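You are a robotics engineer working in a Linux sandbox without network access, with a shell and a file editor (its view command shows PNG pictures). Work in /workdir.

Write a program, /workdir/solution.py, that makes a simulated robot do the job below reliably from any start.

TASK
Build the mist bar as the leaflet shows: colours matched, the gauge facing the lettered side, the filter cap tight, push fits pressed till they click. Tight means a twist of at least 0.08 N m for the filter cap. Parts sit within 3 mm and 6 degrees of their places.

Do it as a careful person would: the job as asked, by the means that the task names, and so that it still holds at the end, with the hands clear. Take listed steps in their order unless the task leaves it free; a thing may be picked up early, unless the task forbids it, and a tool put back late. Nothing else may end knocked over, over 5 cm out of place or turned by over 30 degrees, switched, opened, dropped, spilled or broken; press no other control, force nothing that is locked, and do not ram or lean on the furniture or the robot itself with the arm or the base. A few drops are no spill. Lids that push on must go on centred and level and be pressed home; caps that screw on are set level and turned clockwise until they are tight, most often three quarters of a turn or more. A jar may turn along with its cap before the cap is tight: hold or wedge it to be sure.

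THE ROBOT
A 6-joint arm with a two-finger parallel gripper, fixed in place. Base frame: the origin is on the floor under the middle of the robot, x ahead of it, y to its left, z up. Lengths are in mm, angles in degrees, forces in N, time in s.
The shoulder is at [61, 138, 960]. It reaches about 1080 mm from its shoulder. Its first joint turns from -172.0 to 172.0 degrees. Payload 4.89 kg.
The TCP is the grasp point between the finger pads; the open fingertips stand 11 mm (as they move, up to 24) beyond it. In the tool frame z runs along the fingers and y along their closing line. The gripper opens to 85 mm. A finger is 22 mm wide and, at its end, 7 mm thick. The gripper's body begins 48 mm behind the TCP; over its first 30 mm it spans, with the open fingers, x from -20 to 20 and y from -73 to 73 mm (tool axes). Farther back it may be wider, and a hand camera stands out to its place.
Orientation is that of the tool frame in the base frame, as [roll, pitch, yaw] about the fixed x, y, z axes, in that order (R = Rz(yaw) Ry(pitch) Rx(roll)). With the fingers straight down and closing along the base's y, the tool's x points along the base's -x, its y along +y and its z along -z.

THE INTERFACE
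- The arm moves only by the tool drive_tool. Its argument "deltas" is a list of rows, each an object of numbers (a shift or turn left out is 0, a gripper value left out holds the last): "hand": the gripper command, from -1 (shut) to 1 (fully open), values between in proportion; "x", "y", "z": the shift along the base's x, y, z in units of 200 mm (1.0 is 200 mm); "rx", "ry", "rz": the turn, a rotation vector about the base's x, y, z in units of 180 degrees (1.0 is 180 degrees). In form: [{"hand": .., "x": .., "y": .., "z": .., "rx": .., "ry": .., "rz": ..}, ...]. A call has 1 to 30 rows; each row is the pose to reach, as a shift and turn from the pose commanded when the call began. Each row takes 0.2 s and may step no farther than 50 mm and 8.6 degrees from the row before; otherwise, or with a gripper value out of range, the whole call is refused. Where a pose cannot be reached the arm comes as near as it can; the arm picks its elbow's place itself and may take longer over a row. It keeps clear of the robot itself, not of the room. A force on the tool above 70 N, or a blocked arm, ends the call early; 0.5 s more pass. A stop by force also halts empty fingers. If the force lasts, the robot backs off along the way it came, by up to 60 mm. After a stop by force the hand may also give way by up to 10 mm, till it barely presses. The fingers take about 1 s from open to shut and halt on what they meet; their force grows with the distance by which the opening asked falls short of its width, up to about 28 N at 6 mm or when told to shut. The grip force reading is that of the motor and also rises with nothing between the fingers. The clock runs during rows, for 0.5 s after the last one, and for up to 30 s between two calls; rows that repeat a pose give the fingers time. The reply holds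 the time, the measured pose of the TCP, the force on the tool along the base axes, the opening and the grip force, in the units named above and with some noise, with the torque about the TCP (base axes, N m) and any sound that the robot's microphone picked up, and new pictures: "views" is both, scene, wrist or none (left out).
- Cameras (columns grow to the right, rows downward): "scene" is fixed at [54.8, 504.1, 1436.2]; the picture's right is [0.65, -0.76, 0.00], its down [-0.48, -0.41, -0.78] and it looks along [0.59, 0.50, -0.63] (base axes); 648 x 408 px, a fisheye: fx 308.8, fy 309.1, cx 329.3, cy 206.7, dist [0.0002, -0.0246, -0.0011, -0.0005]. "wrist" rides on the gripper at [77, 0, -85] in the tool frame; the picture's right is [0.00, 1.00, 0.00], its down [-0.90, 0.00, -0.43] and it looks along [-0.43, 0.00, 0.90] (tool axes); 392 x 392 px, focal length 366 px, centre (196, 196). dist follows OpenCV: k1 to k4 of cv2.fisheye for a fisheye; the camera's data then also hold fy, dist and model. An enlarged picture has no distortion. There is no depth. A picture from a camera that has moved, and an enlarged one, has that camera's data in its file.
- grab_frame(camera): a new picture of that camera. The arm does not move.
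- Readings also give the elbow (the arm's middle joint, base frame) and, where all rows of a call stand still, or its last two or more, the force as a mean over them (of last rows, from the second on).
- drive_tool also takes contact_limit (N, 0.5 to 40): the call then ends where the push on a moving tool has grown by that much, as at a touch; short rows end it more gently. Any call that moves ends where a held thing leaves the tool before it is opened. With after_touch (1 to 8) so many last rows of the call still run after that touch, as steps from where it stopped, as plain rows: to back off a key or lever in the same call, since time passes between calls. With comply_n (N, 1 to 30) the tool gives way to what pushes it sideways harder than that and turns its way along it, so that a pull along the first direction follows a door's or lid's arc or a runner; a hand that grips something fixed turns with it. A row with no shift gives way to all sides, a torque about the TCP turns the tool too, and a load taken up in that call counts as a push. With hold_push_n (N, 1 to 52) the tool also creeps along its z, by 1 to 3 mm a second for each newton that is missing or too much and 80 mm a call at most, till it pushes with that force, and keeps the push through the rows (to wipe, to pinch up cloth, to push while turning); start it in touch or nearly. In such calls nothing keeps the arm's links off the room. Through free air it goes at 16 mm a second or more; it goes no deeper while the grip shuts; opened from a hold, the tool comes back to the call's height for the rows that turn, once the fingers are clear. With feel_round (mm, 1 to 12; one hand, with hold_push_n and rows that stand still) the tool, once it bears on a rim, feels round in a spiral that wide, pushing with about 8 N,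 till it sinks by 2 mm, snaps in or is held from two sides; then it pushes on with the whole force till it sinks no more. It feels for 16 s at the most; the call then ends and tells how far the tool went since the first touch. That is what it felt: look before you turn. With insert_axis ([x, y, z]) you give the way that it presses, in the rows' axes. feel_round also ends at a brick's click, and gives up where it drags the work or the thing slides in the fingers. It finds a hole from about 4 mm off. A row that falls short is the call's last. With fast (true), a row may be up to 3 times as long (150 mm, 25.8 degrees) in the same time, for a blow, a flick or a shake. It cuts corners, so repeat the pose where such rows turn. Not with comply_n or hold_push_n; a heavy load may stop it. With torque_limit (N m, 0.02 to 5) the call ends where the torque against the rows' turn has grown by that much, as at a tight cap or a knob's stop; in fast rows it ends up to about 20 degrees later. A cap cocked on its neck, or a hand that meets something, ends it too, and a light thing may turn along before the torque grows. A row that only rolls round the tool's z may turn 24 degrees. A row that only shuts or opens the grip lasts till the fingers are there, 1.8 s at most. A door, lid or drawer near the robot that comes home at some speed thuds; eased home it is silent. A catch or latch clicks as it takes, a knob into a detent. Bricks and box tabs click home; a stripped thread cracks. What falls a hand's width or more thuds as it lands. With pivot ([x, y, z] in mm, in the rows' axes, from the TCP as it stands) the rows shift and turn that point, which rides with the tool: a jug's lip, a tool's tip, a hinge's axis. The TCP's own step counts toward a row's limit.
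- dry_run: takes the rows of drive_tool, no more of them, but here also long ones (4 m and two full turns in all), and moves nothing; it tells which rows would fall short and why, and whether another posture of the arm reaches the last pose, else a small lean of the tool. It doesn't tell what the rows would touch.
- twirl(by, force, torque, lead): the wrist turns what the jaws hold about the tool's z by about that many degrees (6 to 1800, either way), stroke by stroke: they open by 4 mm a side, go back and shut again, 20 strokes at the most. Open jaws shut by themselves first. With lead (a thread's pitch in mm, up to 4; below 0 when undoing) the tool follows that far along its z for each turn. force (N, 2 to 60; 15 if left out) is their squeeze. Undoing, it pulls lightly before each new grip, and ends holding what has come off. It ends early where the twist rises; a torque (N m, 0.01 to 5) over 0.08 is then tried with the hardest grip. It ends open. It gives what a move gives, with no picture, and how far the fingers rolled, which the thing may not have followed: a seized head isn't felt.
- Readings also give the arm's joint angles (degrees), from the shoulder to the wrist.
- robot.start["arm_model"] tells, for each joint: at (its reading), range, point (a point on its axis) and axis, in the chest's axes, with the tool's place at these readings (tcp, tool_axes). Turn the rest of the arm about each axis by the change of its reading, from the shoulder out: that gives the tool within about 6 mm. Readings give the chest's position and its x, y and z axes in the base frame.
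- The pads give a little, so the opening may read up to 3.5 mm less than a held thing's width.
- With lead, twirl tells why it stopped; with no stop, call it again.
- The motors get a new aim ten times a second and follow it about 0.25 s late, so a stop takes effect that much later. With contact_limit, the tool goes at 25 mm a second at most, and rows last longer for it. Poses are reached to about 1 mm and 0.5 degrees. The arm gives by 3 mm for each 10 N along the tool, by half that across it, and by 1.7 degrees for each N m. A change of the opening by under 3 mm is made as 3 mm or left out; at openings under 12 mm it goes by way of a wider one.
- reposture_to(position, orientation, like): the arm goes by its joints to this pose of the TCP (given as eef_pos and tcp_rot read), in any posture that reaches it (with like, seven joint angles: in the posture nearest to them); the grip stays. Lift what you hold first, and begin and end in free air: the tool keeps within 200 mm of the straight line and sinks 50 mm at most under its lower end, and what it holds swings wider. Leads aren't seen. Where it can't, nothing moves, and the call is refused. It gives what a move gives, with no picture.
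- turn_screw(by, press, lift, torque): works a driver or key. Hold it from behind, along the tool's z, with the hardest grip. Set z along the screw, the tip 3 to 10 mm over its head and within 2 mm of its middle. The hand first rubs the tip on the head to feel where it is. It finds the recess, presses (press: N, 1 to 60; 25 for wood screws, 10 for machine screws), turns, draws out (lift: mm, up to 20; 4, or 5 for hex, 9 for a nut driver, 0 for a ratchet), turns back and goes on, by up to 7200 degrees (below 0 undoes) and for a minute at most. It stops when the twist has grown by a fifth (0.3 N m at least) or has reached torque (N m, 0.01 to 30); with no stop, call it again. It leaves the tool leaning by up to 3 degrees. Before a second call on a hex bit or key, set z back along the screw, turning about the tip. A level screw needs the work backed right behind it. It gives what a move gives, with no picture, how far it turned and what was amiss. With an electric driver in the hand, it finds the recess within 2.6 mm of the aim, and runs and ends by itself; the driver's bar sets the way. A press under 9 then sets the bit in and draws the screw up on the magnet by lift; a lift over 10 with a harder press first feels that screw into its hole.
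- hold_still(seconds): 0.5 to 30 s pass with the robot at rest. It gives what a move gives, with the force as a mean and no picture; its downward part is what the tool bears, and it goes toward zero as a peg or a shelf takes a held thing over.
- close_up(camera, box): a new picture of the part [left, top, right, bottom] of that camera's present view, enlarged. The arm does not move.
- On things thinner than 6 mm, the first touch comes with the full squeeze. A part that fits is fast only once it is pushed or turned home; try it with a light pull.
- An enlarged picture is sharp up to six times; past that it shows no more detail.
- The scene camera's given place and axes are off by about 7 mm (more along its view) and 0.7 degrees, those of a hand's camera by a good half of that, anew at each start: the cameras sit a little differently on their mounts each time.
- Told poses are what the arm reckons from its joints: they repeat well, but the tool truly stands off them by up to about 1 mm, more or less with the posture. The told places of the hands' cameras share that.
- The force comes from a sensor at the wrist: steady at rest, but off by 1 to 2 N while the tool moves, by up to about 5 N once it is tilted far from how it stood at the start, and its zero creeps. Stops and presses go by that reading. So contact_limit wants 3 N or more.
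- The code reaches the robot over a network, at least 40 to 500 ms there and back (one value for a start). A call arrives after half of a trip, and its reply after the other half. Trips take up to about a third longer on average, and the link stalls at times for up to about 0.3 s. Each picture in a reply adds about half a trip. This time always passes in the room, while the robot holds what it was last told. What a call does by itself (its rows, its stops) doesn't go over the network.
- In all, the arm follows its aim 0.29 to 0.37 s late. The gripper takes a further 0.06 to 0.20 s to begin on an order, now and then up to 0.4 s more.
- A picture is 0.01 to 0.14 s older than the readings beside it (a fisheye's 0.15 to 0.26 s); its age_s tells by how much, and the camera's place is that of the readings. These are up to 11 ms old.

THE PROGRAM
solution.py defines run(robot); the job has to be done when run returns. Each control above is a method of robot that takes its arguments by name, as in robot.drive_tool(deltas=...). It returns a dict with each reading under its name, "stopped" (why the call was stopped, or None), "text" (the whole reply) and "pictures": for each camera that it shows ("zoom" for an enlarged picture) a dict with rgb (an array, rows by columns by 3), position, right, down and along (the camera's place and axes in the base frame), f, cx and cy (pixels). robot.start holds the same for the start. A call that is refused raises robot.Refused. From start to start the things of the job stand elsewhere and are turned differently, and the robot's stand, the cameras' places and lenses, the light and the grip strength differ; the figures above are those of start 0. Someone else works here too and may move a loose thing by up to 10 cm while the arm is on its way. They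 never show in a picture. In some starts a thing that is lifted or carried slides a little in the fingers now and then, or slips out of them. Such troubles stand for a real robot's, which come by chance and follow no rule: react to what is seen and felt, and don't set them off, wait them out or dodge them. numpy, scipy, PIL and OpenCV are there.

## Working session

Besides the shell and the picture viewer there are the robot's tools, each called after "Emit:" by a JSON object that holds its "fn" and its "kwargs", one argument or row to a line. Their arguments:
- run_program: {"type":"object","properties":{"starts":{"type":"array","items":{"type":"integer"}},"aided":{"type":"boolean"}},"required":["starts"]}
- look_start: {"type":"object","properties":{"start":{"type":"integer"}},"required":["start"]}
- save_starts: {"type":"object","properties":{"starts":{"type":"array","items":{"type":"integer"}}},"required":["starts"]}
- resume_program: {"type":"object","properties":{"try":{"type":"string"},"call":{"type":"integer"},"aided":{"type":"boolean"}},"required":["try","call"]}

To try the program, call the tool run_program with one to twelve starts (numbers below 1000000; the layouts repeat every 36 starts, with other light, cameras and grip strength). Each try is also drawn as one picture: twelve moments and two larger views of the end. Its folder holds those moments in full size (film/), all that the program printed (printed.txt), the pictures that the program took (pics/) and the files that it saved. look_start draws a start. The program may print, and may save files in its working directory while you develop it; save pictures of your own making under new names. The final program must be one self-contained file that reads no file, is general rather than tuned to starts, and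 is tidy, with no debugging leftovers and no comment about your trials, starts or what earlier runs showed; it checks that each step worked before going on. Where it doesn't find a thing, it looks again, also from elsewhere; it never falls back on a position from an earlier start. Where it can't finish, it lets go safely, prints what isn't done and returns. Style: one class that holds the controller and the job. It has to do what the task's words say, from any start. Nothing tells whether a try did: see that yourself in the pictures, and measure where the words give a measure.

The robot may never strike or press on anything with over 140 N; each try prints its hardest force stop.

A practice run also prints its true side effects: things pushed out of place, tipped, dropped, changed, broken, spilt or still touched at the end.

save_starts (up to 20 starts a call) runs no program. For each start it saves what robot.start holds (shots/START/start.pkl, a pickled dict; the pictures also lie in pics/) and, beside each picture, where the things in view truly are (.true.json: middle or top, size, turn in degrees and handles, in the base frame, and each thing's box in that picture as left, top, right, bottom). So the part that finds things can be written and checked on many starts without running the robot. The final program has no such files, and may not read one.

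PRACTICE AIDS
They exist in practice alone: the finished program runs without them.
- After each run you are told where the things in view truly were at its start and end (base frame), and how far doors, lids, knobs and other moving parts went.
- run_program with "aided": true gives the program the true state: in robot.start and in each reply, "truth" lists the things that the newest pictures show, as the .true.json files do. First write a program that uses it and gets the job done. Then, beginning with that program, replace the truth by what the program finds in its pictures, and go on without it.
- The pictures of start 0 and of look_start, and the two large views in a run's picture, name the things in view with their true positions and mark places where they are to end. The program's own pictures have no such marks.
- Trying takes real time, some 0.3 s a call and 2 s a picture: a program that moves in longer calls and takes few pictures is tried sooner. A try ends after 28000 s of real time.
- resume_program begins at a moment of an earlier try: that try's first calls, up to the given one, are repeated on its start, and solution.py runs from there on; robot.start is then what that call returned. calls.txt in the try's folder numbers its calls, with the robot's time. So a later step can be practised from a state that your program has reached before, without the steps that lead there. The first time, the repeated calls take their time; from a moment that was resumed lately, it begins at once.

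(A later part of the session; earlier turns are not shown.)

```bash
cd /workdir && cat src/b_vision.py
```

```text
# ---------------------------------------------------------------- height map of the bench, in the board's frame

MAP_HALF = (800, 600)


def cells(board, points):
    local = (points[..., :2] - board[:2, 3]) @ board[:2, :2]
    return tuple(np.clip(local[..., k] + MAP_HALF[k] + 0.5, 0, 2 * MAP_HALF[k] - 1).astype(np.intp) for k in (1, 0))


def spread_out(image, radius):
    return cv2.dilate(image, cv2.getStructuringElement(cv2.MORPH_ELLIPSE, (2 * radius + 1,) * 2))


def terrain(board, things):
    """Heights of the bench and of the (shape, pose) things: as they are, and with margins for hand and arm."""
    y, x = np.ogrid[-MAP_HALF[1]:MAP_HALF[1], -MAP_HALF[0]:MAP_HALF[0]]
    ground = np.where((abs(x) <= BOARD_HALF[0]) & (abs(y) <= BOARD_HALF[1]), 0, -BOARD_THICKNESS).astype(np.float32)
    solids = np.full_like(ground, -100)
    for hx, hy, half, height in HOLDERS:
        solids[(abs(x - hx) <= half) & (abs(y - hy) <= half)] = height
    for thing, T in things:
        points = apply(T, thing.skin)
        np.maximum.at(solids, cells(board, points), (points[:, 2] - board[2, 3]).astype(np.float32))
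    solids = cv2.morphologyEx(solids, cv2.MORPH_CLOSE, np.ones((3, 3), np.uint8))
    room = np.full_like(ground, -100)
    for zone, height in (((x > 445) & (y < 1e3), 40), ((x < -520) & (y > -90), 200), ((abs(x) < 260) & (y > 290), 270),
                         ((abs(x) > 660) & (y > -90), 400)):
        room[zone] = height
    exact, level = np.maximum(ground, solids), np.float32(board[2, 3])
    near = np.maximum(spread_out(exact, 2), room)
    wide = np.maximum(np.maximum(spread_out(ground, 5), spread_out(solids, 6) + 4), room)
    return Record(board=board, exact=exact + level, near=near + level, wide=wide + level,
                  arm=cv2.dilate(near, np.ones((101, 101), np.uint8)) + level)


def headroom(land, layer, T, points):
    """The least height of the points, carried by the poses T, over a layer of the terrain."""
    placed = apply(T.astype(np.float32), points)
    return (placed[..., 2] - getattr(land, layer)[cells(land.board, placed)]).min(-1)


def arm_headroom(land, T):
    points = np.nan_to_num(arm(T)[1])
    return (points[..., 2] - land.arm[cells(land.board, points)]).min(-1) - 62


def out_of_sight(land, points, eye):
    ray = points[:, None] + unit(eye - points)[:, None] * np.arange(1.5, 110, 2.0)[:, None]
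    return (ray[..., 2] < land.exact[cells(land.board, ray)] - 1).any(1)


# ---------------------------------------------------------------- pictures

BOARD_HUES = np.array([0.2, 0.33])


def make_view(picture, mount, gap):
    axes = Rotation.from_matrix(np.column_stack([picture[k] for k in ('right', 'down', 'along')])).as_matrix()
    told, rgb = pose(picture['position'], axes), np.asarray(picture['rgb'], np.float32)
    smooth = cv2.GaussianBlur(rgb, (0, 0), 0.8)
    r, g, b = np.log(smooth + 25).transpose(2, 0, 1)
    view = Record(told=told, camera=told @ mount, f=picture['f'], centre=np.array([picture['cx'], picture['cy']]) - 0.5,
                  rgb=rgb, smooth=smooth, tint=np.dstack([r - g, g - b, g / 4]), size=np.array(rgb.shape[1::-1]))
    fingers = [apply(told @ inverse(CAMERA), np.array(list(product(*box)))) for box in hand_boxes(gap)[:6]]
    view.fingers = paint(view, fingers)
    return view


def project(view, points):
    local = (points - view.camera[:3, 3]) @ view.camera[:3, :3]
    return local[..., :2] / np.maximum(local[..., 2:], 5.0) * view.f + view.centre


def on_plane(view, pixel, z):
    ray = view.camera[:3, :3] @ np.append((pixel - view.centre) / view.f, 1)
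    return view.camera[:3, 3] + ray * (z - view.camera[2, 3]) / ray[2]


def scale_at(view, point):
    return view.f / ((point - view.camera[:3, 3]) @ view.camera[:3, 2])


def sample(image, pixels, outside=0.0):
    pixels = pixels.astype(np.float32)
    return cv2.remap(image, pixels[..., 0], pixels[..., 1], cv2.INTER_LINEAR, borderValue=(outside,) * 4)


def paint(view, clouds):
    """The part of the picture that the convex hulls of the point clouds cover."""
    mask = np.zeros(view.size[::-1], np.uint8)
    for cloud in clouds:
        hull = cv2.convexHull(np.round(project(view, cloud) * 8).astype(np.int32))
        cv2.fillConvexPoly(mask, hull, 1, shift=3)
    return mask


def silhouette(view, things):
    return paint(view, [apply(T, cloud) for thing, T in things for cloud, _ in thing.bands])


def plane_grid(frame, half_x, half_y, step):
    x, y = np.meshgrid(np.arange(-half_x, half_x + 1e-6, step), np.arange(-half_y, half_y + 1e-6, step))
    return apply(frame, np.dstack([x, y, 0 * x]))


def ramp(value, no, yes):
    return np.clip(2 * (value - no) / (yes - no) - 1, -1, 1).astype(np.float32)


def hues(view):
    """Red over green and green over blue, as logarithms: shadows drop out of them."""
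    r, g, b = np.log(view.smooth + 10).transpose(2, 0, 1)
    return np.dstack([r - g, g - b])


def evidence(view, colour, wood=BOARD_HUES):
    """For each pixel, from -1 to 1: does it show that colour?  The board's hues set the white balance."""
    rg, gb = (hues(view) - wood + BOARD_HUES).transpose(2, 0, 1)
    signs = {'red': [(rg - gb, 0.1, 0.45)],
             'blue': [(rg + gb, 0.08, -0.22)],
             'green': [(rg, -0.02, -0.25), (gb, -0.1, 0.05)],
             'yellow': [(gb, 0.45, 0.75), (rg, 0.65, 0.45)],
             'brass': [(gb, 0.38, 0.6), (rg, 0.7, 0.5)],
             'wood': [(rg + gb, 0.38, 0.48), (rg, 0.55, 0.45), (gb, 0.6, 0.5), (rg, 0.05, 0.12)],
             'grey': [(rg + gb, 0.48, 0.3), (rg + gb, -0.2, -0.02), (rg, -0.15, -0.05), (view.smooth[..., 0], 254, 244)]}
    return np.min([ramp(*sign) for sign in signs[colour]], 0)


# ---------------------------------------------------------------- fitting outlines

def buried(thing, points):
    hit = np.zeros(points.shape[:-1], bool)
    for s in thing.solids:
        q = apply(inverse(s.frame), points)
        radius = np.interp(np.arctan2(q[..., 1], q[..., 0]), s.bearings, s.radii, period=2 * np.pi)
        hit |= ((length(q[..., :2]) < radius * np.interp(q[..., 2], s.height, s.scale) - 0.3)
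                & (q[..., 2] > s.height[0] + 0.2) & (q[..., 2] < s.height[-1] - 0.2))
    return hit


def outline(view, thing, T, land):
    """Which edge samples of the thing show in the view: silhouettes and seams that nothing hides."""
    eye = view.camera[:3, 3]
    sight = unit(apply(inverse(T), eye) - thing.points)
    left, right = (thing.left * sight).sum(1) > 0, (thing.right * sight).sum(1) > 0
    index = np.flatnonzero((left != right) | (left & thing.seam))
    pixels = project(view, apply(T, thing.points[index]))
    framed = ((pixels > 4) & (pixels < view.size - 5)).all(1)
    index, (columns, rows) = index[framed], np.round(pixels[framed]).astype(int).T
    index = index[view.fingers[rows, columns] == 0]
    rays = thing.points[index, None] + sight[index, None] * np.arange(0.7, 45, 1.2)[:, None]
    index = index[~buried(thing, rays).any(1)]
    return index if land is None else index[~out_of_sight(land, apply(T, thing.points[index]), eye)]


def find_edges(view, thing, T, index, reach):
    """Looks across the outline, `reach` mm each way, for the edge that the picture shows."""
    points = apply(T, thing.points[index])
    pixels, scale = project(view, points), scale_at(view, points)
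    along = unit(project(view, points + 0.1 * thing.tangents[index] @ T[:3, :3].T) - pixels)
    across = np.column_stack([along[:, 1], -along[:, 0]])
    width = max(reach * np.median(scale), 2.5)
    steps = np.arange(-width - 1, width + 1.01, 0.5)
    line = np.clip(pixels[:, None] + across[:, None] * steps[:, None], 0, view.size - 1)
    steps = steps[2:-2]
    contrast, sharp = (length(p[:, 4:] - p[:, :-4]) for p in (sample(view.tint, line), sample(view.rgb, line)))
    best = (contrast * np.exp(-0.5 * (steps / width) ** 2)).argmax(1)
    sharp *= abs(steps - steps[best][:, None]) < 2.1
    sharp = np.maximum(sharp - 0.6 * sharp.max(1, keepdims=True), 0) + 1e-9
    offset = (sharp * steps).sum(1) / sharp.sum(1)
    seen = contrast[np.arange(len(best)), best] > 0.04
    return Record(view=view, points=thing.points[index], pixels=pixels + across * offset[:, None],
                  across=across / scale[:, None], weight=thing.span[index] * seen, span=thing.span[index])


def fit(views, thing, start, leeway, reaches, land=None, mount=None):
    """Moves a pose till the thing's outline lies on the edges in the views.

    `leeway` tells how far the start may be off (x, y, z and the turns about them).  With `mount`, the camera's
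    seat on the hand is solved for too.  The quality is the share of the outline that lies on an edge.
    """
    centre = shift(*apply(start, thing.centre))
    leeway = np.array(list(leeway) + ([] if mount is None else [5, 5, 5, 0.6, 0.6, 0.6]), float)

    def settle(x):
        seat = None if mount is None else mount @ shift(*x[6:9]) @ turn(*x[9:])
        for view in views if mount is not None else ():
            view.camera = view.told @ seat
        return centre @ shift(*x[:3]) @ turn(*x[3:6]) @ inverse(centre) @ start, seat

    def misses(x):
        T = settle(x)[0]
        return np.concatenate([((project(e.view, apply(T, e.points)) - e.pixels) * e.across).sum(1) for e in edges])

    x, quality, shown = np.zeros(len(leeway)), 0.0, 0.0
    for reach in reaches:
        T = settle(x)[0]
        outlines = [(view, outline(view, thing, T, land)) for view in views]
        edges = [find_edges(view, thing, T, index, reach) for view, index in outlines if len(index) > 5]
        if not edges:
            quality = 0.0
            break
        miss, weight = misses(x), np.concatenate([e.weight for e in edges])
        slope = np.stack([(misses(x + 0.01 * d) - miss) / 0.01 for d in np.eye(len(x))], 1)
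        step, noise = np.zeros_like(x), 0.2 + 0.3 * reach
        for _ in range(4):
            trust = weight / noise ** 2 / (1 + ((miss + slope @ step) / (0.3 * reach)) ** 2)
            step = -np.linalg.solve(slope.T @ (slope * trust[:, None]) + np.diag(leeway ** -2.0),
                                    slope.T @ (trust * miss) + x / leeway ** 2)
        x, shown = x + step, sum(e.span.sum() for e in edges)
        quality = (weight * np.exp(-((miss + slope @ step) / (0.5 * reach)) ** 2)).sum() / shown
    T, seat = settle(x)
    return Record(pose=T, mount=seat, quality=quality, shown=shown)


# ---------------------------------------------------------------- finding things

def spot_manifold(view, heights):
    """The likeliest manifold in the view: a red and a blue ring on a metal bar, level at one of the heights."""
    step, best = 2.5, Record(score=-np.inf)
    distance = length(np.stack(np.mgrid[-8:9, -8:9], -1)) * step
    ring, around = (distance > 7) & (distance < 12.5), (distance > 16) & (distance < 20.5)
    kernel = (ring / ring.sum() - around / around.sum()).astype(np.float32) / 2
    colours = [evidence(view, colour) for colour in ('red', 'blue')] + [ramp(abs(hues(view).sum(2)), 0.45, 0.15)]

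    def ahead(image, yaw, x):
        offset = -x / step * turn(z=yaw)[:2, 0]
        return cv2.warpAffine(image, np.column_stack([np.eye(2), offset]), image.shape[::-1])

    for z in heights:
        grid = plane_grid(shift(*on_plane(view, view.size / 2, z)), 450, 450, step)
        red, blue, metal = (sample(image, project(view, grid), -1.0) for image in colours)
        red, blue, metal = cv2.filter2D(red, -1, kernel), cv2.filter2D(blue, -1, kernel), cv2.blur(metal, (7, 7))
        for yaw in range(0, 360, 3):
            score = (np.minimum(ahead(red, yaw, RINGS['red']), ahead(blue, yaw, RINGS['blue']))
                     + 0.1 * (metal + sum(ahead(metal, yaw, x) for x in (-50, 50, 100))))
            if score.max() > best.score:
                origin = grid[np.unravel_index(score.argmax(), score.shape)]
                best = Record(score=score.max(), pose=shift(*origin) @ turn(z=yaw))
    return best


def spot_board(views, manifold):
    """The board under the manifold: the rectangle of its size that is lighter than what lies around it."""
    step, best = 3.0, Record(score=-1.0)
    half_x, half_y = (round(half / step) for half in BOARD_HALF)
    middle = manifold[:3, 3] - MANIFOLD_HEIGHT * UP
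    for yaw in azimuth(middle) - 90 + np.arange(-45, 45, 1.0):
        frame = shift(*middle) @ turn(z=yaw)
        grid = plane_grid(frame, 660, 330, step)
        rises, count = np.zeros((2,) + grid.shape[:2], np.float32), 1e-3
        for view in views:
            light = sample(np.where(view.fingers, np.nan, 4 * view.tint[..., 2]), project(view, grid), np.nan)
            slopes = np.clip(np.gradient(light), -0.04, 0.04)
            rises, count = rises + np.nan_to_num(slopes), count + np.isfinite(slopes)
        long_sides = cv2.blur(rises[0] / count[0], (2 * half_x, 1))
        short_sides = cv2.blur(rises[1] / count[1], (1, 2 * half_y))
        score = (np.roll(long_sides, half_y, 0) - np.roll(long_sides, -half_y, 0)
                 + np.roll(short_sides, half_x, 1) - np.roll(short_sides, -half_x, 1)) / 0.16
        score, grid = (a[half_y:-half_y, half_x:-half_x] for a in (score, grid))
        if score.max() > best.score:
            centre = grid[np.unravel_index(score.argmax(), score.shape)]
            best = Record(score=score.max(), pose=shift(*centre) @ turn(z=yaw))
    return best


def board_hues(views, board):
    grid = plane_grid(board, *BOARD_HALF, 5)
    seen = np.concatenate([sample(np.where((view.fingers | (view.smooth[..., 0] > 245))[..., None], np.nan, hues(view)),
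                                  project(view, grid), np.nan).reshape(-1, 2) for view in views])
    return np.nanmedian(seen, 0)


def agreement(views, images, grid):
    """The mean of the images at the points of the grid, over the views that show them."""
    values = np.array([sample(image, project(view, grid), np.nan) for view, image in zip(views, images)])
    return np.nansum(values, 0) / (np.isfinite(values).sum(0) + 0.3)


def bench_outline(views, board, wood):
    """The corners of the wooden top round the board: the rectangle in which the wood ends most sharply."""
    images = [np.where(view.fingers, np.nan, evidence(view, 'wood', wood)) for view in views]
    best, step, inner = Record(sharpness=-1.0), 2.0, 80
    for yaw in np.arange(-12, 12.1, 0.5):
        frame = board @ shift(z=-BOARD_THICKNESS) @ turn(z=yaw)
        reaches, sharpness = [], 0.0
        for side, (out, along) in enumerate([BOARD_HALF, BOARD_HALF[::-1]] * 2):
            strip = plane_grid(frame @ turn(z=90 * side) @ shift(x=out + 60), inner, along, step)
            profile = np.append(agreement(views, images, strip).mean(0), -np.ones(4))
            edge = np.argmax(profile < 0.7 * profile[:10].mean())
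            reaches.append(out + 60 - inner + step * edge)
            sharpness += (profile[edge - 2] - profile[edge + 2]) * (edge < inner)
        if sharpness > best.sharpness:
            right, far, left, near = reaches
            corners = np.array([(right, far, 0), (-left, far, 0), (-left, -near, 0), (right, -near, 0)])
            best = Record(sharpness=sharpness, corners=apply(frame, corners))
    return best.corners


def unexplained(view, bench, things):
    """Where the view shows the bench top, clear of the fingers and of the things that are known."""
    rim = np.concatenate([np.linspace(a, b, 12) for a, b in zip(bench.corners, np.roll(bench.corners, 1, 0))])
    rim = rim[(rim - view.camera[:3, 3]) @ view.camera[:3, 2] > 40]
    taken = spread_out(silhouette(view, things) | view.fingers, int(2.5 * scale_at(view, bench.corners.mean(0))) % 12 + 2)
    return (paint(view, [rim]) > 0) & (taken == 0)


def find_blobs(views, bench, things, colours):
    """Places on the bench where the views agree on a colour that the known things don't account for."""
    masks, blobs = [unexplained(view, bench, things) for view in views], []
    grids = [plane_grid(bench.board @ shift(z=z), BOARD_HALF[0] + 130, BOARD_HALF[1] + 130, 2) for z in (-4, 8, 20, 36, 52)]
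    for colour in colours:
        images = [np.where(mask, evidence(view, colour, bench.wood), np.nan) for view, mask in zip(views, masks)]
        scores = np.array([cv2.GaussianBlur(agreement(views, images, grid), (0, 0), 2) for grid in grids])
        best = scores.max(0)
        for row, column in np.argwhere((best == spread_out(best, 8)) & (best > 0.05)):
            blobs.append(Record(colour=colour, score=best[row, column],
                                point=grids[scores[:, row, column].argmax()][row, column]))
    return sorted(blobs, key=lambda blob: -blob.score)


def coarse(view, images, point):
    """The view and its images at about a pixel to the mm."""
    size = np.maximum(view.size * min(1 / scale_at(view, point), 1), 32).astype(int)
    ratio = size[0] / view.size[0]
    small = Record(camera=view.camera, f=view.f * ratio, centre=(view.centre + 0.5) * ratio - 0.5, size=size)
    return small, [cv2.resize(image, tuple(size), interpolation=cv2.INTER_AREA) for image in images]


def stencils(view, thing, T):
    body, brass = (paint(view, [apply(T, cloud[::3]) for cloud, material in thing.bands if material == wanted])
                   for wanted in ('body', 'brass'))
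    return body.astype(np.float32), (brass > body).astype(np.float32)


def appraise(found, part, shots, board):
    """Adds to a fit how well it covers the part's colours, and its merit, which is less if it is sunk in the bench."""
    layers = [pair for small, images in shots for pair in zip(images, stencils(small, part.shape, found.pose))]
    gain = sum((image * stencil).sum() for image, stencil in layers)
    found.cover = gain / (1 + sum((abs(image) * stencil).sum() for image, stencil in layers))
    points = apply(inverse(board) @ found.pose, part.shape.points)
    sunk = (np.where((abs(points[:, :2]) + 4 < BOARD_HALF).all(1), 0, -BOARD_THICKNESS) - points[:, 2]).max()
    found.merit, found.part = gain * (0.2 + found.quality) / max(1, sunk / 2), part
    return found


def colour_shots(views, part, point, bench, things):
    masks = [unexplained(view, bench, things) for view in views]
    return [coarse(view, [mask * evidence(view, c, bench.wood) for c in (part.colour, 'brass')], point)
            for view, mask in zip(views, masks)]


def recognise(views, part, point, bench, land, things):
    """The pose near the point in which the part best explains the views: by its colours, then by its edges."""
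    thing, shots = part.shape, colour_shots(views, part, point, bench, things)
    levels = bench.board[2, 3] + np.arange(-6, 72, 2.5)
    grid = np.concatenate([plane_grid(shift(*point[:2], z), 27, 27, 1.5) for z in levels])
    pixels, support = [project(small, grid) for small, _ in shots], land.wide[cells(land.board, grid)]

    def guess(T):
        score = 0
        for (small, images), at in zip(shots, pixels):
            masks = stencils(small, thing, shift(*on_plane(small, small.size // 2, point[2])) @ T)
            x, y, w, h = cv2.boundingRect(sum(masks).astype(np.uint8))
            score += sample(sum(cv2.filter2D(image, -1, mask[y:y + h, x:x + w], anchor=(w // 2, h // 2),
                                             borderType=cv2.BORDER_CONSTANT)
                                for image, mask in zip(images, masks) if mask.any()),
                            at + (x + w // 2, y + h // 2) - small.size // 2)
        low = grid[..., 2] + apply(T, thing.points)[:, 2].min()
        score = np.where((low > bench.board[2, 3] - BOARD_THICKNESS - 3) & (low < support + 6), score, -np.inf)
        return score.max(), shift(*grid.reshape(-1, 3)[score.argmax()]) @ T

    fits = []
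    for tilt, spin in product((0, 24, 48, 70, 90, 110, 132, 156, 180), part.looks):
        bearings = np.linspace(0, 360, max(1, round(24 * np.sin(np.radians(tilt)))), endpoint=False)
        start = max((guess(turn(z=b) @ turn(y=tilt) @ turn(z=spin) @ shift(*-thing.centre)) for b in bearings),
                    key=lambda pair: pair[0])[1]
        starts = [start @ turn(z=phase) for phase in part.phases] + [start @ end_over_end(thing)] * (tilt == 90)
        fits += [fit(views, thing, T, (4, 4, 4, 15, 15, 15), (4, 3, 2, 1.2), land) for T in starts]
    fits = sorted((appraise(found, part, shots, bench.board) for found in fits), key=lambda found: -found.merit)
    fits = [fit(views, thing, found.pose, (4, 4, 4, 15, 15, 15), (3, 2, 1.5, 1, 0.7), land) for found in fits[:3]]
    return max((appraise(found, part, shots, bench.board) for found in fits), key=lambda found: found.merit)


def settled(thing, T, board):
    """The pose, set square on the board or the bench where it nearly is so."""
    up, centre = T[2, :3], shift(*thing.centre)
    square = unit(np.where(abs(up) < 0.09, 0, up))
    T = T @ centre @ turn(*np.degrees(np.cross(square, up))) @ inverse(centre)
    low = apply(T, thing.points)[:, 2].min() - board[2, 3]
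    return next((shift(z=level - low) @ T for level in (0, -BOARD_THICKNESS) if abs(level - low) < 3), T)


def face_forward(gauge, views, board):
    """The gauge's pose with -y out of its face: the dial is much whiter than the bench, the back is darker."""
    votes = 0.0
    for view, side in product(views, (1, -1)):
        face = gauge @ DIAL @ turn(x=90 * side) @ shift(z=9)
        facing = unit(view.camera[:3, 3] - face[:3, 3]) @ face[:3, 2]
        dial, around = (np.nanmedian(sample(view.smooth[..., 2], project(view, grid), np.nan)) for grid in
                        (plane_grid(face, 11, 11, 1), plane_grid(shift(*face[:2, 3], board[2, 3]), 45, 45, 3)))
        votes += side * max(facing, 0) * np.clip(np.nan_to_num(np.log(dial / around)), -0.5, 0.5)
    return gauge if votes > 0 else gauge @ turn(z=180)
```

```bash
cd /workdir && cat src/b2_plan.py
```

```text
# ---------------------------------------------------------------- choosing grasps

def raised(T, height):
    return shift(z=height) @ T


def in_batches(function, poses):
    return np.concatenate([function(poses[k:k + 100]) for k in range(0, len(poses), 100)] + [np.zeros(0)])


def lookalikes(part, T):
    """The poses in which the part looks as it does at T; a round part's begin with its y level."""
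    first = np.degrees(np.arctan2(T[2, 1], T[2, 0])) if part.step < 45 else 0
    flips = [np.eye(4)] + [end_over_end(part.shape)] * part.reversible
    return np.array([T @ turn(z=first + spin) @ flip for spin in range(0, 360, part.step) for flip in flips])


def pinches(part, T):
    """Grasps from above in any direction: good enough to take the part out of a tight or a far place."""
    thing, heading, grasps = part.shape, np.degrees(np.arctan2(T[1, 2], T[0, 2])), []
    for along, yaw, lean in product((-0.35, 0, 0.35), range(0, 360, 15), (-40, -20, 0, 20, 40)):
        anchor = apply(T, thing.centre + along * thing.radius * UP)
        frame = inverse(T) @ shift(*anchor) @ turn(z=heading + yaw) @ turn(y=lean) @ DOWN
        points = apply(inverse(frame), thing.skin[::3])
        for side, depth in product((-8, -5, 0, 5, 8), (3, 5.5)):
            inside = np.minimum(PAD_HALF_WIDTH - abs(points[:, 0] - side), depth - points[:, 2])
            under, inside = points[inside > 0], inside[inside > 0]
            if len(under) < 20:
                continue
            low, high = under[:, 1].min(), under[:, 1].max()
            touches = [under[:, 1] < low + 0.4, under[:, 1] > high - 0.4]
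            hold = min(inside[touch].max() for touch in touches)
            a, b = (under[touch].mean(0) for touch in touches)
            askew, width = length((a - b)[::2]) / (high - low), round(high - low)
            if hold > 2.4 and askew < 0.45 and 14 < width < FULL_GAP - 7:
                grasps.append(Record(pose=frame @ shift(side, (low + high) / 2, depth - fingertip(width)), width=width,
                                     cost=2 + 6 / hold + 6 * askew, rough=True))
    return grasps


def hand_cost(tools, width, without, within):
    """What it costs to open and shut the hand at these poses (inf where it can't), and how wide to open it.

    The terrain is given without the part and with it.
    """
    q = np.nan_to_num(arm(tools)[0])
    tilt, skew = angle(tools[:, :3, 2], -UP), abs(angle(tools[:, :3, 1], UP) - 90)
    cost = (tilt / 45) ** 2 + skew / 12 + (q[:, 5] / 150) ** 4 + np.maximum(25 - q[:, 2], 0) / 15
    free = np.flatnonzero((tilt < 72) & (skew < 33) & reachable(tools) & reachable(raised(tools, 55)))
    free = free[arm_headroom(without, tools[free]) > 0]
    shut = hand_points(width)
    for points in (shut[::41], shut[::7], shut):
        free = free[in_batches(lambda T: headroom(without, 'near', T, points), tools[free]) > 1]
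    best, opening = np.full(len(tools), np.inf), np.zeros(len(tools))
    for slack, surcharge in ((16, 0), (9, 1.0)):
        gap = min(width + slack, FULL_GAP)
        hand = hand_points(gap)
        room = in_batches(lambda T: headroom(within, 'near', T, hand), tools[free])
        index, room = free[room > 1], room[room > 1]
        margin = in_batches(lambda T: headroom(without, 'wide', T, hand), tools[index])
        total = cost[index] + surcharge + np.maximum(4 - room, 0) / 3 + np.clip(1 - margin, 0, 2.5)
        better = total < best[index]
        best[index[better]], opening[index[better]] = total[better], gap
        free = free[best[free] > cost[free] + 1.0]
    return best, opening


def holds(part, grasps, T, board, things):
    """For each grasp, the best way to use it on the part at T: its cost, the part's pose and the opening."""
    without, within = terrain(board, things), terrain(board, things + [(part.shape, T)])
    poses, widths = lookalikes(part, T), np.array([grasp.width for grasp in grasps])
    tools = poses @ np.array([grasp.pose for grasp in grasps])[:, None]
    cost, opening = np.zeros((2,) + tools.shape[:2])
    for width in set(widths):
        group = widths == width
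        results = hand_cost(tools[group].reshape(-1, 4, 4), width, without, within)
        cost[group], opening[group] = (result.reshape(-1, len(poses)) for result in results)
    best = cost.argmin(1)
    return Record(cost=cost.min(1), poses=poses[best], openings=opening[np.arange(len(best)), best])


def free_spots(land, near):
    """Two open places on the board, within easy reach and not far from a point."""
    grid = plane_grid(land.board, *BOARD_HALF, 4)
    clear = np.pad(land.wide[cells(land.board, grid)] < land.board[2, 3] + 1, 1)
    room = 4 * cv2.distanceTransform(clear.astype(np.uint8), cv2.DIST_L2, 3)[1:-1, 1:-1]
    merit = np.minimum(room, 65) - abs(length(grid - SHOULDER) - 680) / 12 - length(grid - near) / 40
    merit[room < 38] -= 100
    first = grid.reshape(-1, 3)[merit.argmax()]
    merit[length(grid - first) < 150] = -np.inf
    return [first, grid.reshape(-1, 3)[merit.argmax()]]


def resting_poses(part, spot):
    """The ways in which the part can be laid down at the spot."""
    lying = [turn(z=azimuth(spot) + bearing) @ turn(x=side) for bearing in range(0, 360, 45)
             for side in ((90, -90) if part.step == 360 else (90,))]
    poses = [T @ shift(*-part.shape.centre) for T in lying + [np.eye(4)] * part.stands]
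    return [shift(*spot - apply(T, part.shape.points)[:, 2].min() * UP) @ T for T in poses]


def next_hop(costs, grasp_costs):
    """From the first stop, the next stop and the grasp on the cheapest way to the last one, and that way's cost."""
    hops = costs[:, None] + costs + grasp_costs
    fares = hops.min(2) + 4
    rest = np.append(fares[:-1, -1], 0)
    for _ in range(2):
        rest = np.minimum(rest, (fares + rest).min(1))
    stop = 1 + (fares[0] + rest)[1:].argmin()
    return stop, hops[0, stop].argmin(), fares[0, stop] + rest[stop]


def plan_move(part, T, seat, board, things, sockets, jitter):
    """The next move of a part on its way from T to its seat: a grasp, and where to put the part with it.

    On the way it may be laid on the board; the gauge may also stand loose in its port or in an empty socket.
    """
    def upright(places, first=0):
        return [place @ turn(z=spin) for place in places for spin in range(first, 360, 30) if part.shape is GAUGE]

    def cheapest(grasps, halts):
        stops = [T, *halts, goal]
        options = [holds(part, grasps, stop, board, things) for stop in stops]
        grasp_costs = np.array([grasp.cost for grasp in grasps]) + jitter(len(grasps))
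        costs = np.array([option.cost for option in options])
        seated = [length((stop - seat)[:2, 3]) < 3 for stop in stops]
        costs[np.ix_(seated, [grasp.rough for grasp in grasps])] = np.inf
        stop, k, cost = next_hop(costs, grasp_costs)
        start, end = (Record(pose=o.poses[k], opening=o.openings[k]) for o in (options[0], options[stop]))
        return Record(grasp=grasps[k], start=start, end=end, cost=cost, final=stop == len(stops) - 1,
                      on_manifold=seated[stop], useful=np.isfinite(costs).any(0))

    goal, in_port = raised(seat, part.short), upright([raised(seat, 1)], 30)
    plan = cheapest(part.grasps, [])
    if plan.cost > 13 and in_port:
        plan = cheapest(part.grasps, in_port)
    if plan.cost > 13:
        rough = pinches(part, T)
        costs = holds(part, rough, T, board, things).cost + [grasp.cost for grasp in rough]
        grasps = list(compress(part.grasps, plan.useful)) + [rough[k] for k in np.argsort(costs)[:120]]
        near, other = (resting_poses(part, spot) + in_port for spot in free_spots(terrain(board, things), T[:3, 3]))
        for halts, enough in ((near, 13 if plan.final else 20), (other, 20), (near + upright(sockets), 40)):
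            if plan.cost > enough:
                plan = min(plan, cheapest(grasps, halts), key=lambda option: option.cost)
    return plan if np.isfinite(plan.cost) else None
```

```bash
cd /workdir && sed -n 1,260p src/c_job.py
```

```text
# ---------------------------------------------------------------- the controller and the job

BENCH_HEIGHTS = (720, 745, 770, 795, 820)
SEARCH_BEARINGS = (40, 15, 65, -10, 90, -35, 115, -60)


class MistBarBuilder:
    def __init__(self, robot):
        self.robot, self.reply = robot, robot.start
        self.opening, self.mount = FULL_GAP, np.eye(4)
        self.board = self.bench = self.manifold = self.held = None
        self.loose, self.mounted, self.sockets, self.maps = {}, [], [], {}
        self.clicked, self.zero = False, np.zeros(3)
        self.dice = np.random.default_rng(0)

    # ------------------------------------------------------------ moving

    def note(self, reply):
        self.reply = reply
        self.clicked |= any(line.startswith('heard') and ('snap' in line or 'click' in line)
                            for line in reply['text'].splitlines())
        return reply

    def tool(self):
        return pose(self.reply['eef_pos'], Rotation.from_euler('xyz', self.reply['tcp_rot'], degrees=True).as_matrix())

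    def drive(self, path, **options):
        """Runs through the poses, reckoned from where the tool is.  False if something stopped it."""
        origin = self.tool()
        for first in range(0, len(path), 30):
            rows = [dict(zip(('x', 'y', 'z', 'rx', 'ry', 'rz'),
                             map(float, [*(T[:3, 3] - origin[:3, 3]) / 200, *rotation_between(origin, T) / 180])),
                         hand=float(2 * self.opening / FULL_GAP - 1)) for T in path[first:first + 30]]
            reply = self.note(self.robot.drive_tool(deltas=rows, **options))
            if reply['stopped'] or 'out of reach' in reply['text']:
                return False
            origin = path[first + len(rows) - 1]
        return True

    def move(self, goal, step=25.0, **options):
        return self.drive(straight(self.tool(), goal, step) + [goal], **options)

    def set_opening(self, gap):
        self.opening = min(gap, FULL_GAP)
        self.drive([self.tool()] * 2)

    def things(self, without=()):
        poses = {name: self.manifold @ PARTS[name].seat for name in self.mounted} | self.loose
        return [(MANIFOLD, self.manifold)] + [(PARTS[name].shape, T) for name, T in poses.items() if name not in without]

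    def land(self, without=()):
        things = self.things(without)
        key = b''.join(T.tobytes() for _, T in things) + self.board.tobytes()
        if key not in self.maps:
            self.maps = dict(list(self.maps.items())[-2:])
            self.maps[key] = terrain(self.board, things)
        return self.maps[key]

    def cloud(self):
        """Points on the hand and on what it holds, in the tool frame."""
        other = hand_points(self.opening) if self.held is None else apply(self.held.pose, self.held.shape.skin[::7])
        return np.concatenate([hand_points(self.reply['finger_gap']), other])

    def travel(self, goal):
        """Goes up, over and down to the goal, no higher than the things on the way call for."""
        start, step = self.tool(), 42.0 if self.held is None else 25.0
        z = max(start[2, 3], goal[2, 3])
        path = swing(start, goal, z, step)
        if self.board is not None:
            land = self.land()
            for _ in range(2):
                z += max(0, 15 - headroom(land, 'wide', path, self.cloud()).min(), -arm_headroom(land, path).min())
                path = swing(start, goal, z, step)
        marks = [start, path[0], *path, path[-1], goal, goal]
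        return self.drive([T for a, b in zip(marks, marks[1:]) for T in straight(a, b, 1.15 * step)])

    # ------------------------------------------------------------ looking

    def picture(self, point=None, radius=None):
        """The wrist camera's view, or an enlargement of what lies within the radius of the point."""
        if point is None:
            picture = self.robot.grab_frame(camera='wrist')['pictures']['wrist']
        else:
            lens = self.robot.start['pictures']['wrist']
            whole = Record(camera=self.tool() @ CAMERA @ self.mount, f=lens['f'], centre=np.array([lens['cx'], lens['cy']]))
            size = len(lens['rgb'])
            half = np.clip(radius * scale_at(whole, point), size / 12, size / 2)
            centre = np.clip(project(whole, point), half, size - half)
            box = [float(edge) for edge in np.round([*centre - half, *centre + half], 2)]
            picture = self.robot.close_up(camera='wrist', box=box)['pictures']['zoom']
        return make_view(picture, self.mount, self.reply['finger_gap'])

    def wide_view(self):
        """The whole picture, with what the hand holds masked like the fingers."""
        view = self.picture()
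        if self.held is not None:
            view.fingers |= spread_out(silhouette(view, [(self.held.shape, self.tool() @ self.held.pose)]), 4)
        return view

    def viewpoints(self, point, distance, leans):
        """Free tool poses from which the camera looks at the point, and the wrist roll of each."""
        options = list(product(range(-150, 151, 15), leans))
        poses = np.array([turn(z=azimuth(point)) @ turn(y=-out) @ turn(x=side) @ turn(z=180 + roll) @ DOWN
                          for roll, (out, side) in options])
        cameras = poses @ CAMERA
        poses[:, :3, 3] = point - distance * cameras[:, :3, 2] - cameras[:, :3, 3]
        land, cloud = self.land(), self.cloud()
        free = (reachable(poses) & (headroom(land, 'wide', poses, cloud) > 25) & (arm_headroom(land, poses) > 0)
                & (apply(poses, cloud)[..., 2].min(1) > self.board[2, 3] + 90))
        return poses[free], np.array([roll for roll, _ in options])[free]

    def lookouts(self, point, distance, count, slant=30):
        """Poses for `count` steep and open views of the point, from well different directions."""
        poses, rolls = self.viewpoints(point, distance, list(product((-20, 0, 15, 30, 45), (-15, 0, 15))))
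        if not len(poses):
            return self.lookouts(point, distance + 40, count) if distance < 600 else []
        sight, land = (poses @ CAMERA)[:, :3, 2], self.land(list(self.loose))
        around = point + 12 * np.r_[np.eye(3), -np.eye(3)[:2]]
        hidden = np.array([out_of_sight(land, around, point - distance * s).mean() for s in sight])
        cost = (np.maximum(angle(sight, -UP) - slant, 0) / 15 + angle(poses[:, :3, 2], -UP) / 60 + abs(rolls) / 200
                + 3 * hidden)
        apart = 4 * np.maximum(1 - angle(sight[:, None], sight) / 45, 0)
        if count == 1:
            return [poses[cost.argmin()]]
        pair = np.unravel_index((cost[:, None] + cost + apart).argmin(), apart.shape)
        return sorted(poses[list(pair)], key=lambda T: length(rotation_between(self.tool(), T)))

    def overview(self, bearing):
        self.travel(shift(*polar(bearing, 530, 1230)) @ turn(z=bearing + 180) @ DOWN @ turn(y=5))
        return self.picture()

    def find_bench(self):
        """Finds the manifold from high up, then the board under it."""
        for bearing in SEARCH_BEARINGS:
            view = self.overview(bearing)
            spot = spot_manifold(view, BENCH_HEIGHTS)
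            if spot.score > 0.8:
                found = fit([view], MANIFOLD, spot.pose, (5, 5, 15, 0.01, 0.01, 3), (6, 4, 3, 2, 2))
                bearing = azimuth(found.pose[:3, 3])
                views = [view] + [self.overview(bearing + side) for side in (-22, 22)]
                board = spot_board(views, found.pose)
                if board.score > 0.7:
                    self.manifold, self.board = found.pose, board.pose
                    return True
        return False

    def calibrate(self):
        """Solves for the camera's seat on the hand and the manifold's pose from many views of the rings."""
        middle = apply(self.manifold, RING_ROW.centre)
        poses, rolls = self.viewpoints(middle, 270, list(product((-25, 0, 25, 45), (-30, 0, 30))))
        keep = (angle((poses @ CAMERA)[:, :3, 2], -UP) < 55) & (abs(rolls) < 130)
        poses, rolls = poses[keep], rolls[keep]
        chosen = [np.argmin(abs(rolls) + angle(poses[:, :3, 2], -UP))]
        while len(chosen) < 9:
            likeness = np.einsum('aij,bij,j->ab', poses[:, :3, :3], poses[chosen, :3, :3], [1, 1, 4])
            chosen.append(likeness.max(1).argmin())
        views = []
        for k in sorted(chosen, key=lambda k: rolls[k]):
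            self.travel(poses[k])
            views.append(self.picture(middle, 90))
        rough = fit(views, MANIFOLD, self.manifold, (6, 6, 12, 0.01, 0.01, 3), (10, 10, 7, 7, 5, 3), mount=np.eye(4))
        fine = fit(views, RING_ROW, rough.pose, (3, 3, 3, 0.01, 0.01, 2), (5, 4, 3, 2, 1, 1, 0.7), mount=rough.mount)
        if fine.quality < 0.5:
            return False
        self.manifold, self.mount = fine.pose, fine.mount
        self.board[2, 3] = self.manifold[2, 3] - MANIFOLD_HEIGHT
        return True

    def look_over(self, points, slant=15, distance=440):
        """A wide view of each of the points."""
        views, self.opening = [], FULL_GAP if self.held is None else self.opening
        for point in points:
            for T in self.lookouts(point, distance, 1, slant):
                self.travel(T)
                views.append(self.wide_view())
        return views

    def sweep(self, columns=4):
        """Views that cover the board and the bench round it."""
        xs = np.linspace(-345, 345, columns)
        return self.look_over(apply(self.board, np.array([(x, -150, 0) for x in xs] + [(x, 90, 0) for x in xs[::-1]])))

    def look_closely(self, point, radius=55):
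        views, self.opening = [], FULL_GAP
        for T in self.lookouts(point, 250, 2):
            self.travel(T)
            views.append(self.picture(point, radius))
        return views

    def get_bearings(self):
        """Finds the bench and the manifold, calibrates the camera and takes stock of the parts."""
        if not any(self.find_bench() and self.calibrate() for _ in range(3)):
            return False
        views = self.sweep()
        self.board = fit(views, BOARD, self.board, (8, 8, 0.01, 0.01, 0.01, 2), (12, 8, 5, 3, 2, 2), self.land()).pose
        wood = board_hues(views, self.board)
        self.bench = Record(board=self.board, wood=wood, corners=bench_outline(views, self.board, wood))
        self.take_stock(views)
        self.sockets = [pose(T[:3, 3]) for name, T in self.loose.items() if 'riser' in name and T[2, 2] > 0.98]
        return True

    def missing(self):
        return [part for name, part in PARTS.items() if name not in self.loose and name not in self.mounted]

    def take_stock(self, views):
        """Looks closely at whatever in the views may be a missing part."""
        for blob in find_blobs(views, self.bench, self.things(), {part.colour for part in self.missing()})[:24]:
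            explained = any(length(apply(T, thing.skin) - blob.point).min() < 9 for thing, T in self.things())
            if not explained and any(part.colour == blob.colour for part in self.missing()):
                self.identify(self.look_closely(blob.point), blob.point, blob.colour)

    def identify(self, views, point, colour):
        rivals = [part for name, part in PARTS.items() if part.colour == colour and name not in self.mounted]
        if views:
            found = max((recognise(views, part, point, self.bench, self.land(), self.things()) for part in rivals),
                        key=lambda found: found.merit)
            if found.quality > 0.45 and found.cover > 0.05:
                T = settled(found.part.shape, found.pose, self.board)
                self.loose[found.part.name] = face_forward(T, views, self.board) if found.part.shape is GAUGE else T

    def search(self, part, near):
        """Looks for a part round the place where it was last, then all over the bench."""
        for look in (lambda: self.look_over([] if near is None else [near]), self.sweep, lambda: self.sweep(5)):
            views = look()
            if views:
                self.take_stock(views)
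            if part.name in self.loose:
                return True
        return False

    def track_manifold(self, views):
        """Corrects the manifold's pose from the views.  False if it isn't about where it was."""
        start = raised(self.manifold, self.board[2, 3] + MANIFOLD_HEIGHT - self.manifold[2, 3])
        found = fit(views, MANIFOLD_TOP, start, (1.5, 1.5, 0.15, 0.01, 0.01, 0.7), (4, 3, 2, 1.5, 1, 0.7), self.land())
        if found.quality > 0.4:
            self.manifold = found.pose
        return found.quality > 0.4

    def find_manifold(self):
        """Finds the manifold anew after it has been moved."""
        before = self.manifold
        for slant in (10, 30):
            for view in self.look_over([before[:3, 3]], slant):
                rough = spot_manifold(view, [before[2, 3]]).pose
                self.manifold = fit([view], MANIFOLD_TOP, rough, (4, 4, 0.1, 0.01, 0.01, 3), (6, 4, 3, 2)).pose
                if self.track_manifold([view] + self.look_over([self.manifold[:3, 3]], 30, 300)):
                    return True
                self.manifold = before
        return False

    def look_at_manifold(self, point):
        """Close views of a point given in the manifold's frame, wherever the manifold now is."""
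        views = self.look_closely(apply(self.manifold, point), 75)
        if not self.track_manifold(views) and self.find_manifold():
            views = self.look_closely(apply(self.manifold, point), 75)
        return views

    # ------------------------------------------------------------ handling
```

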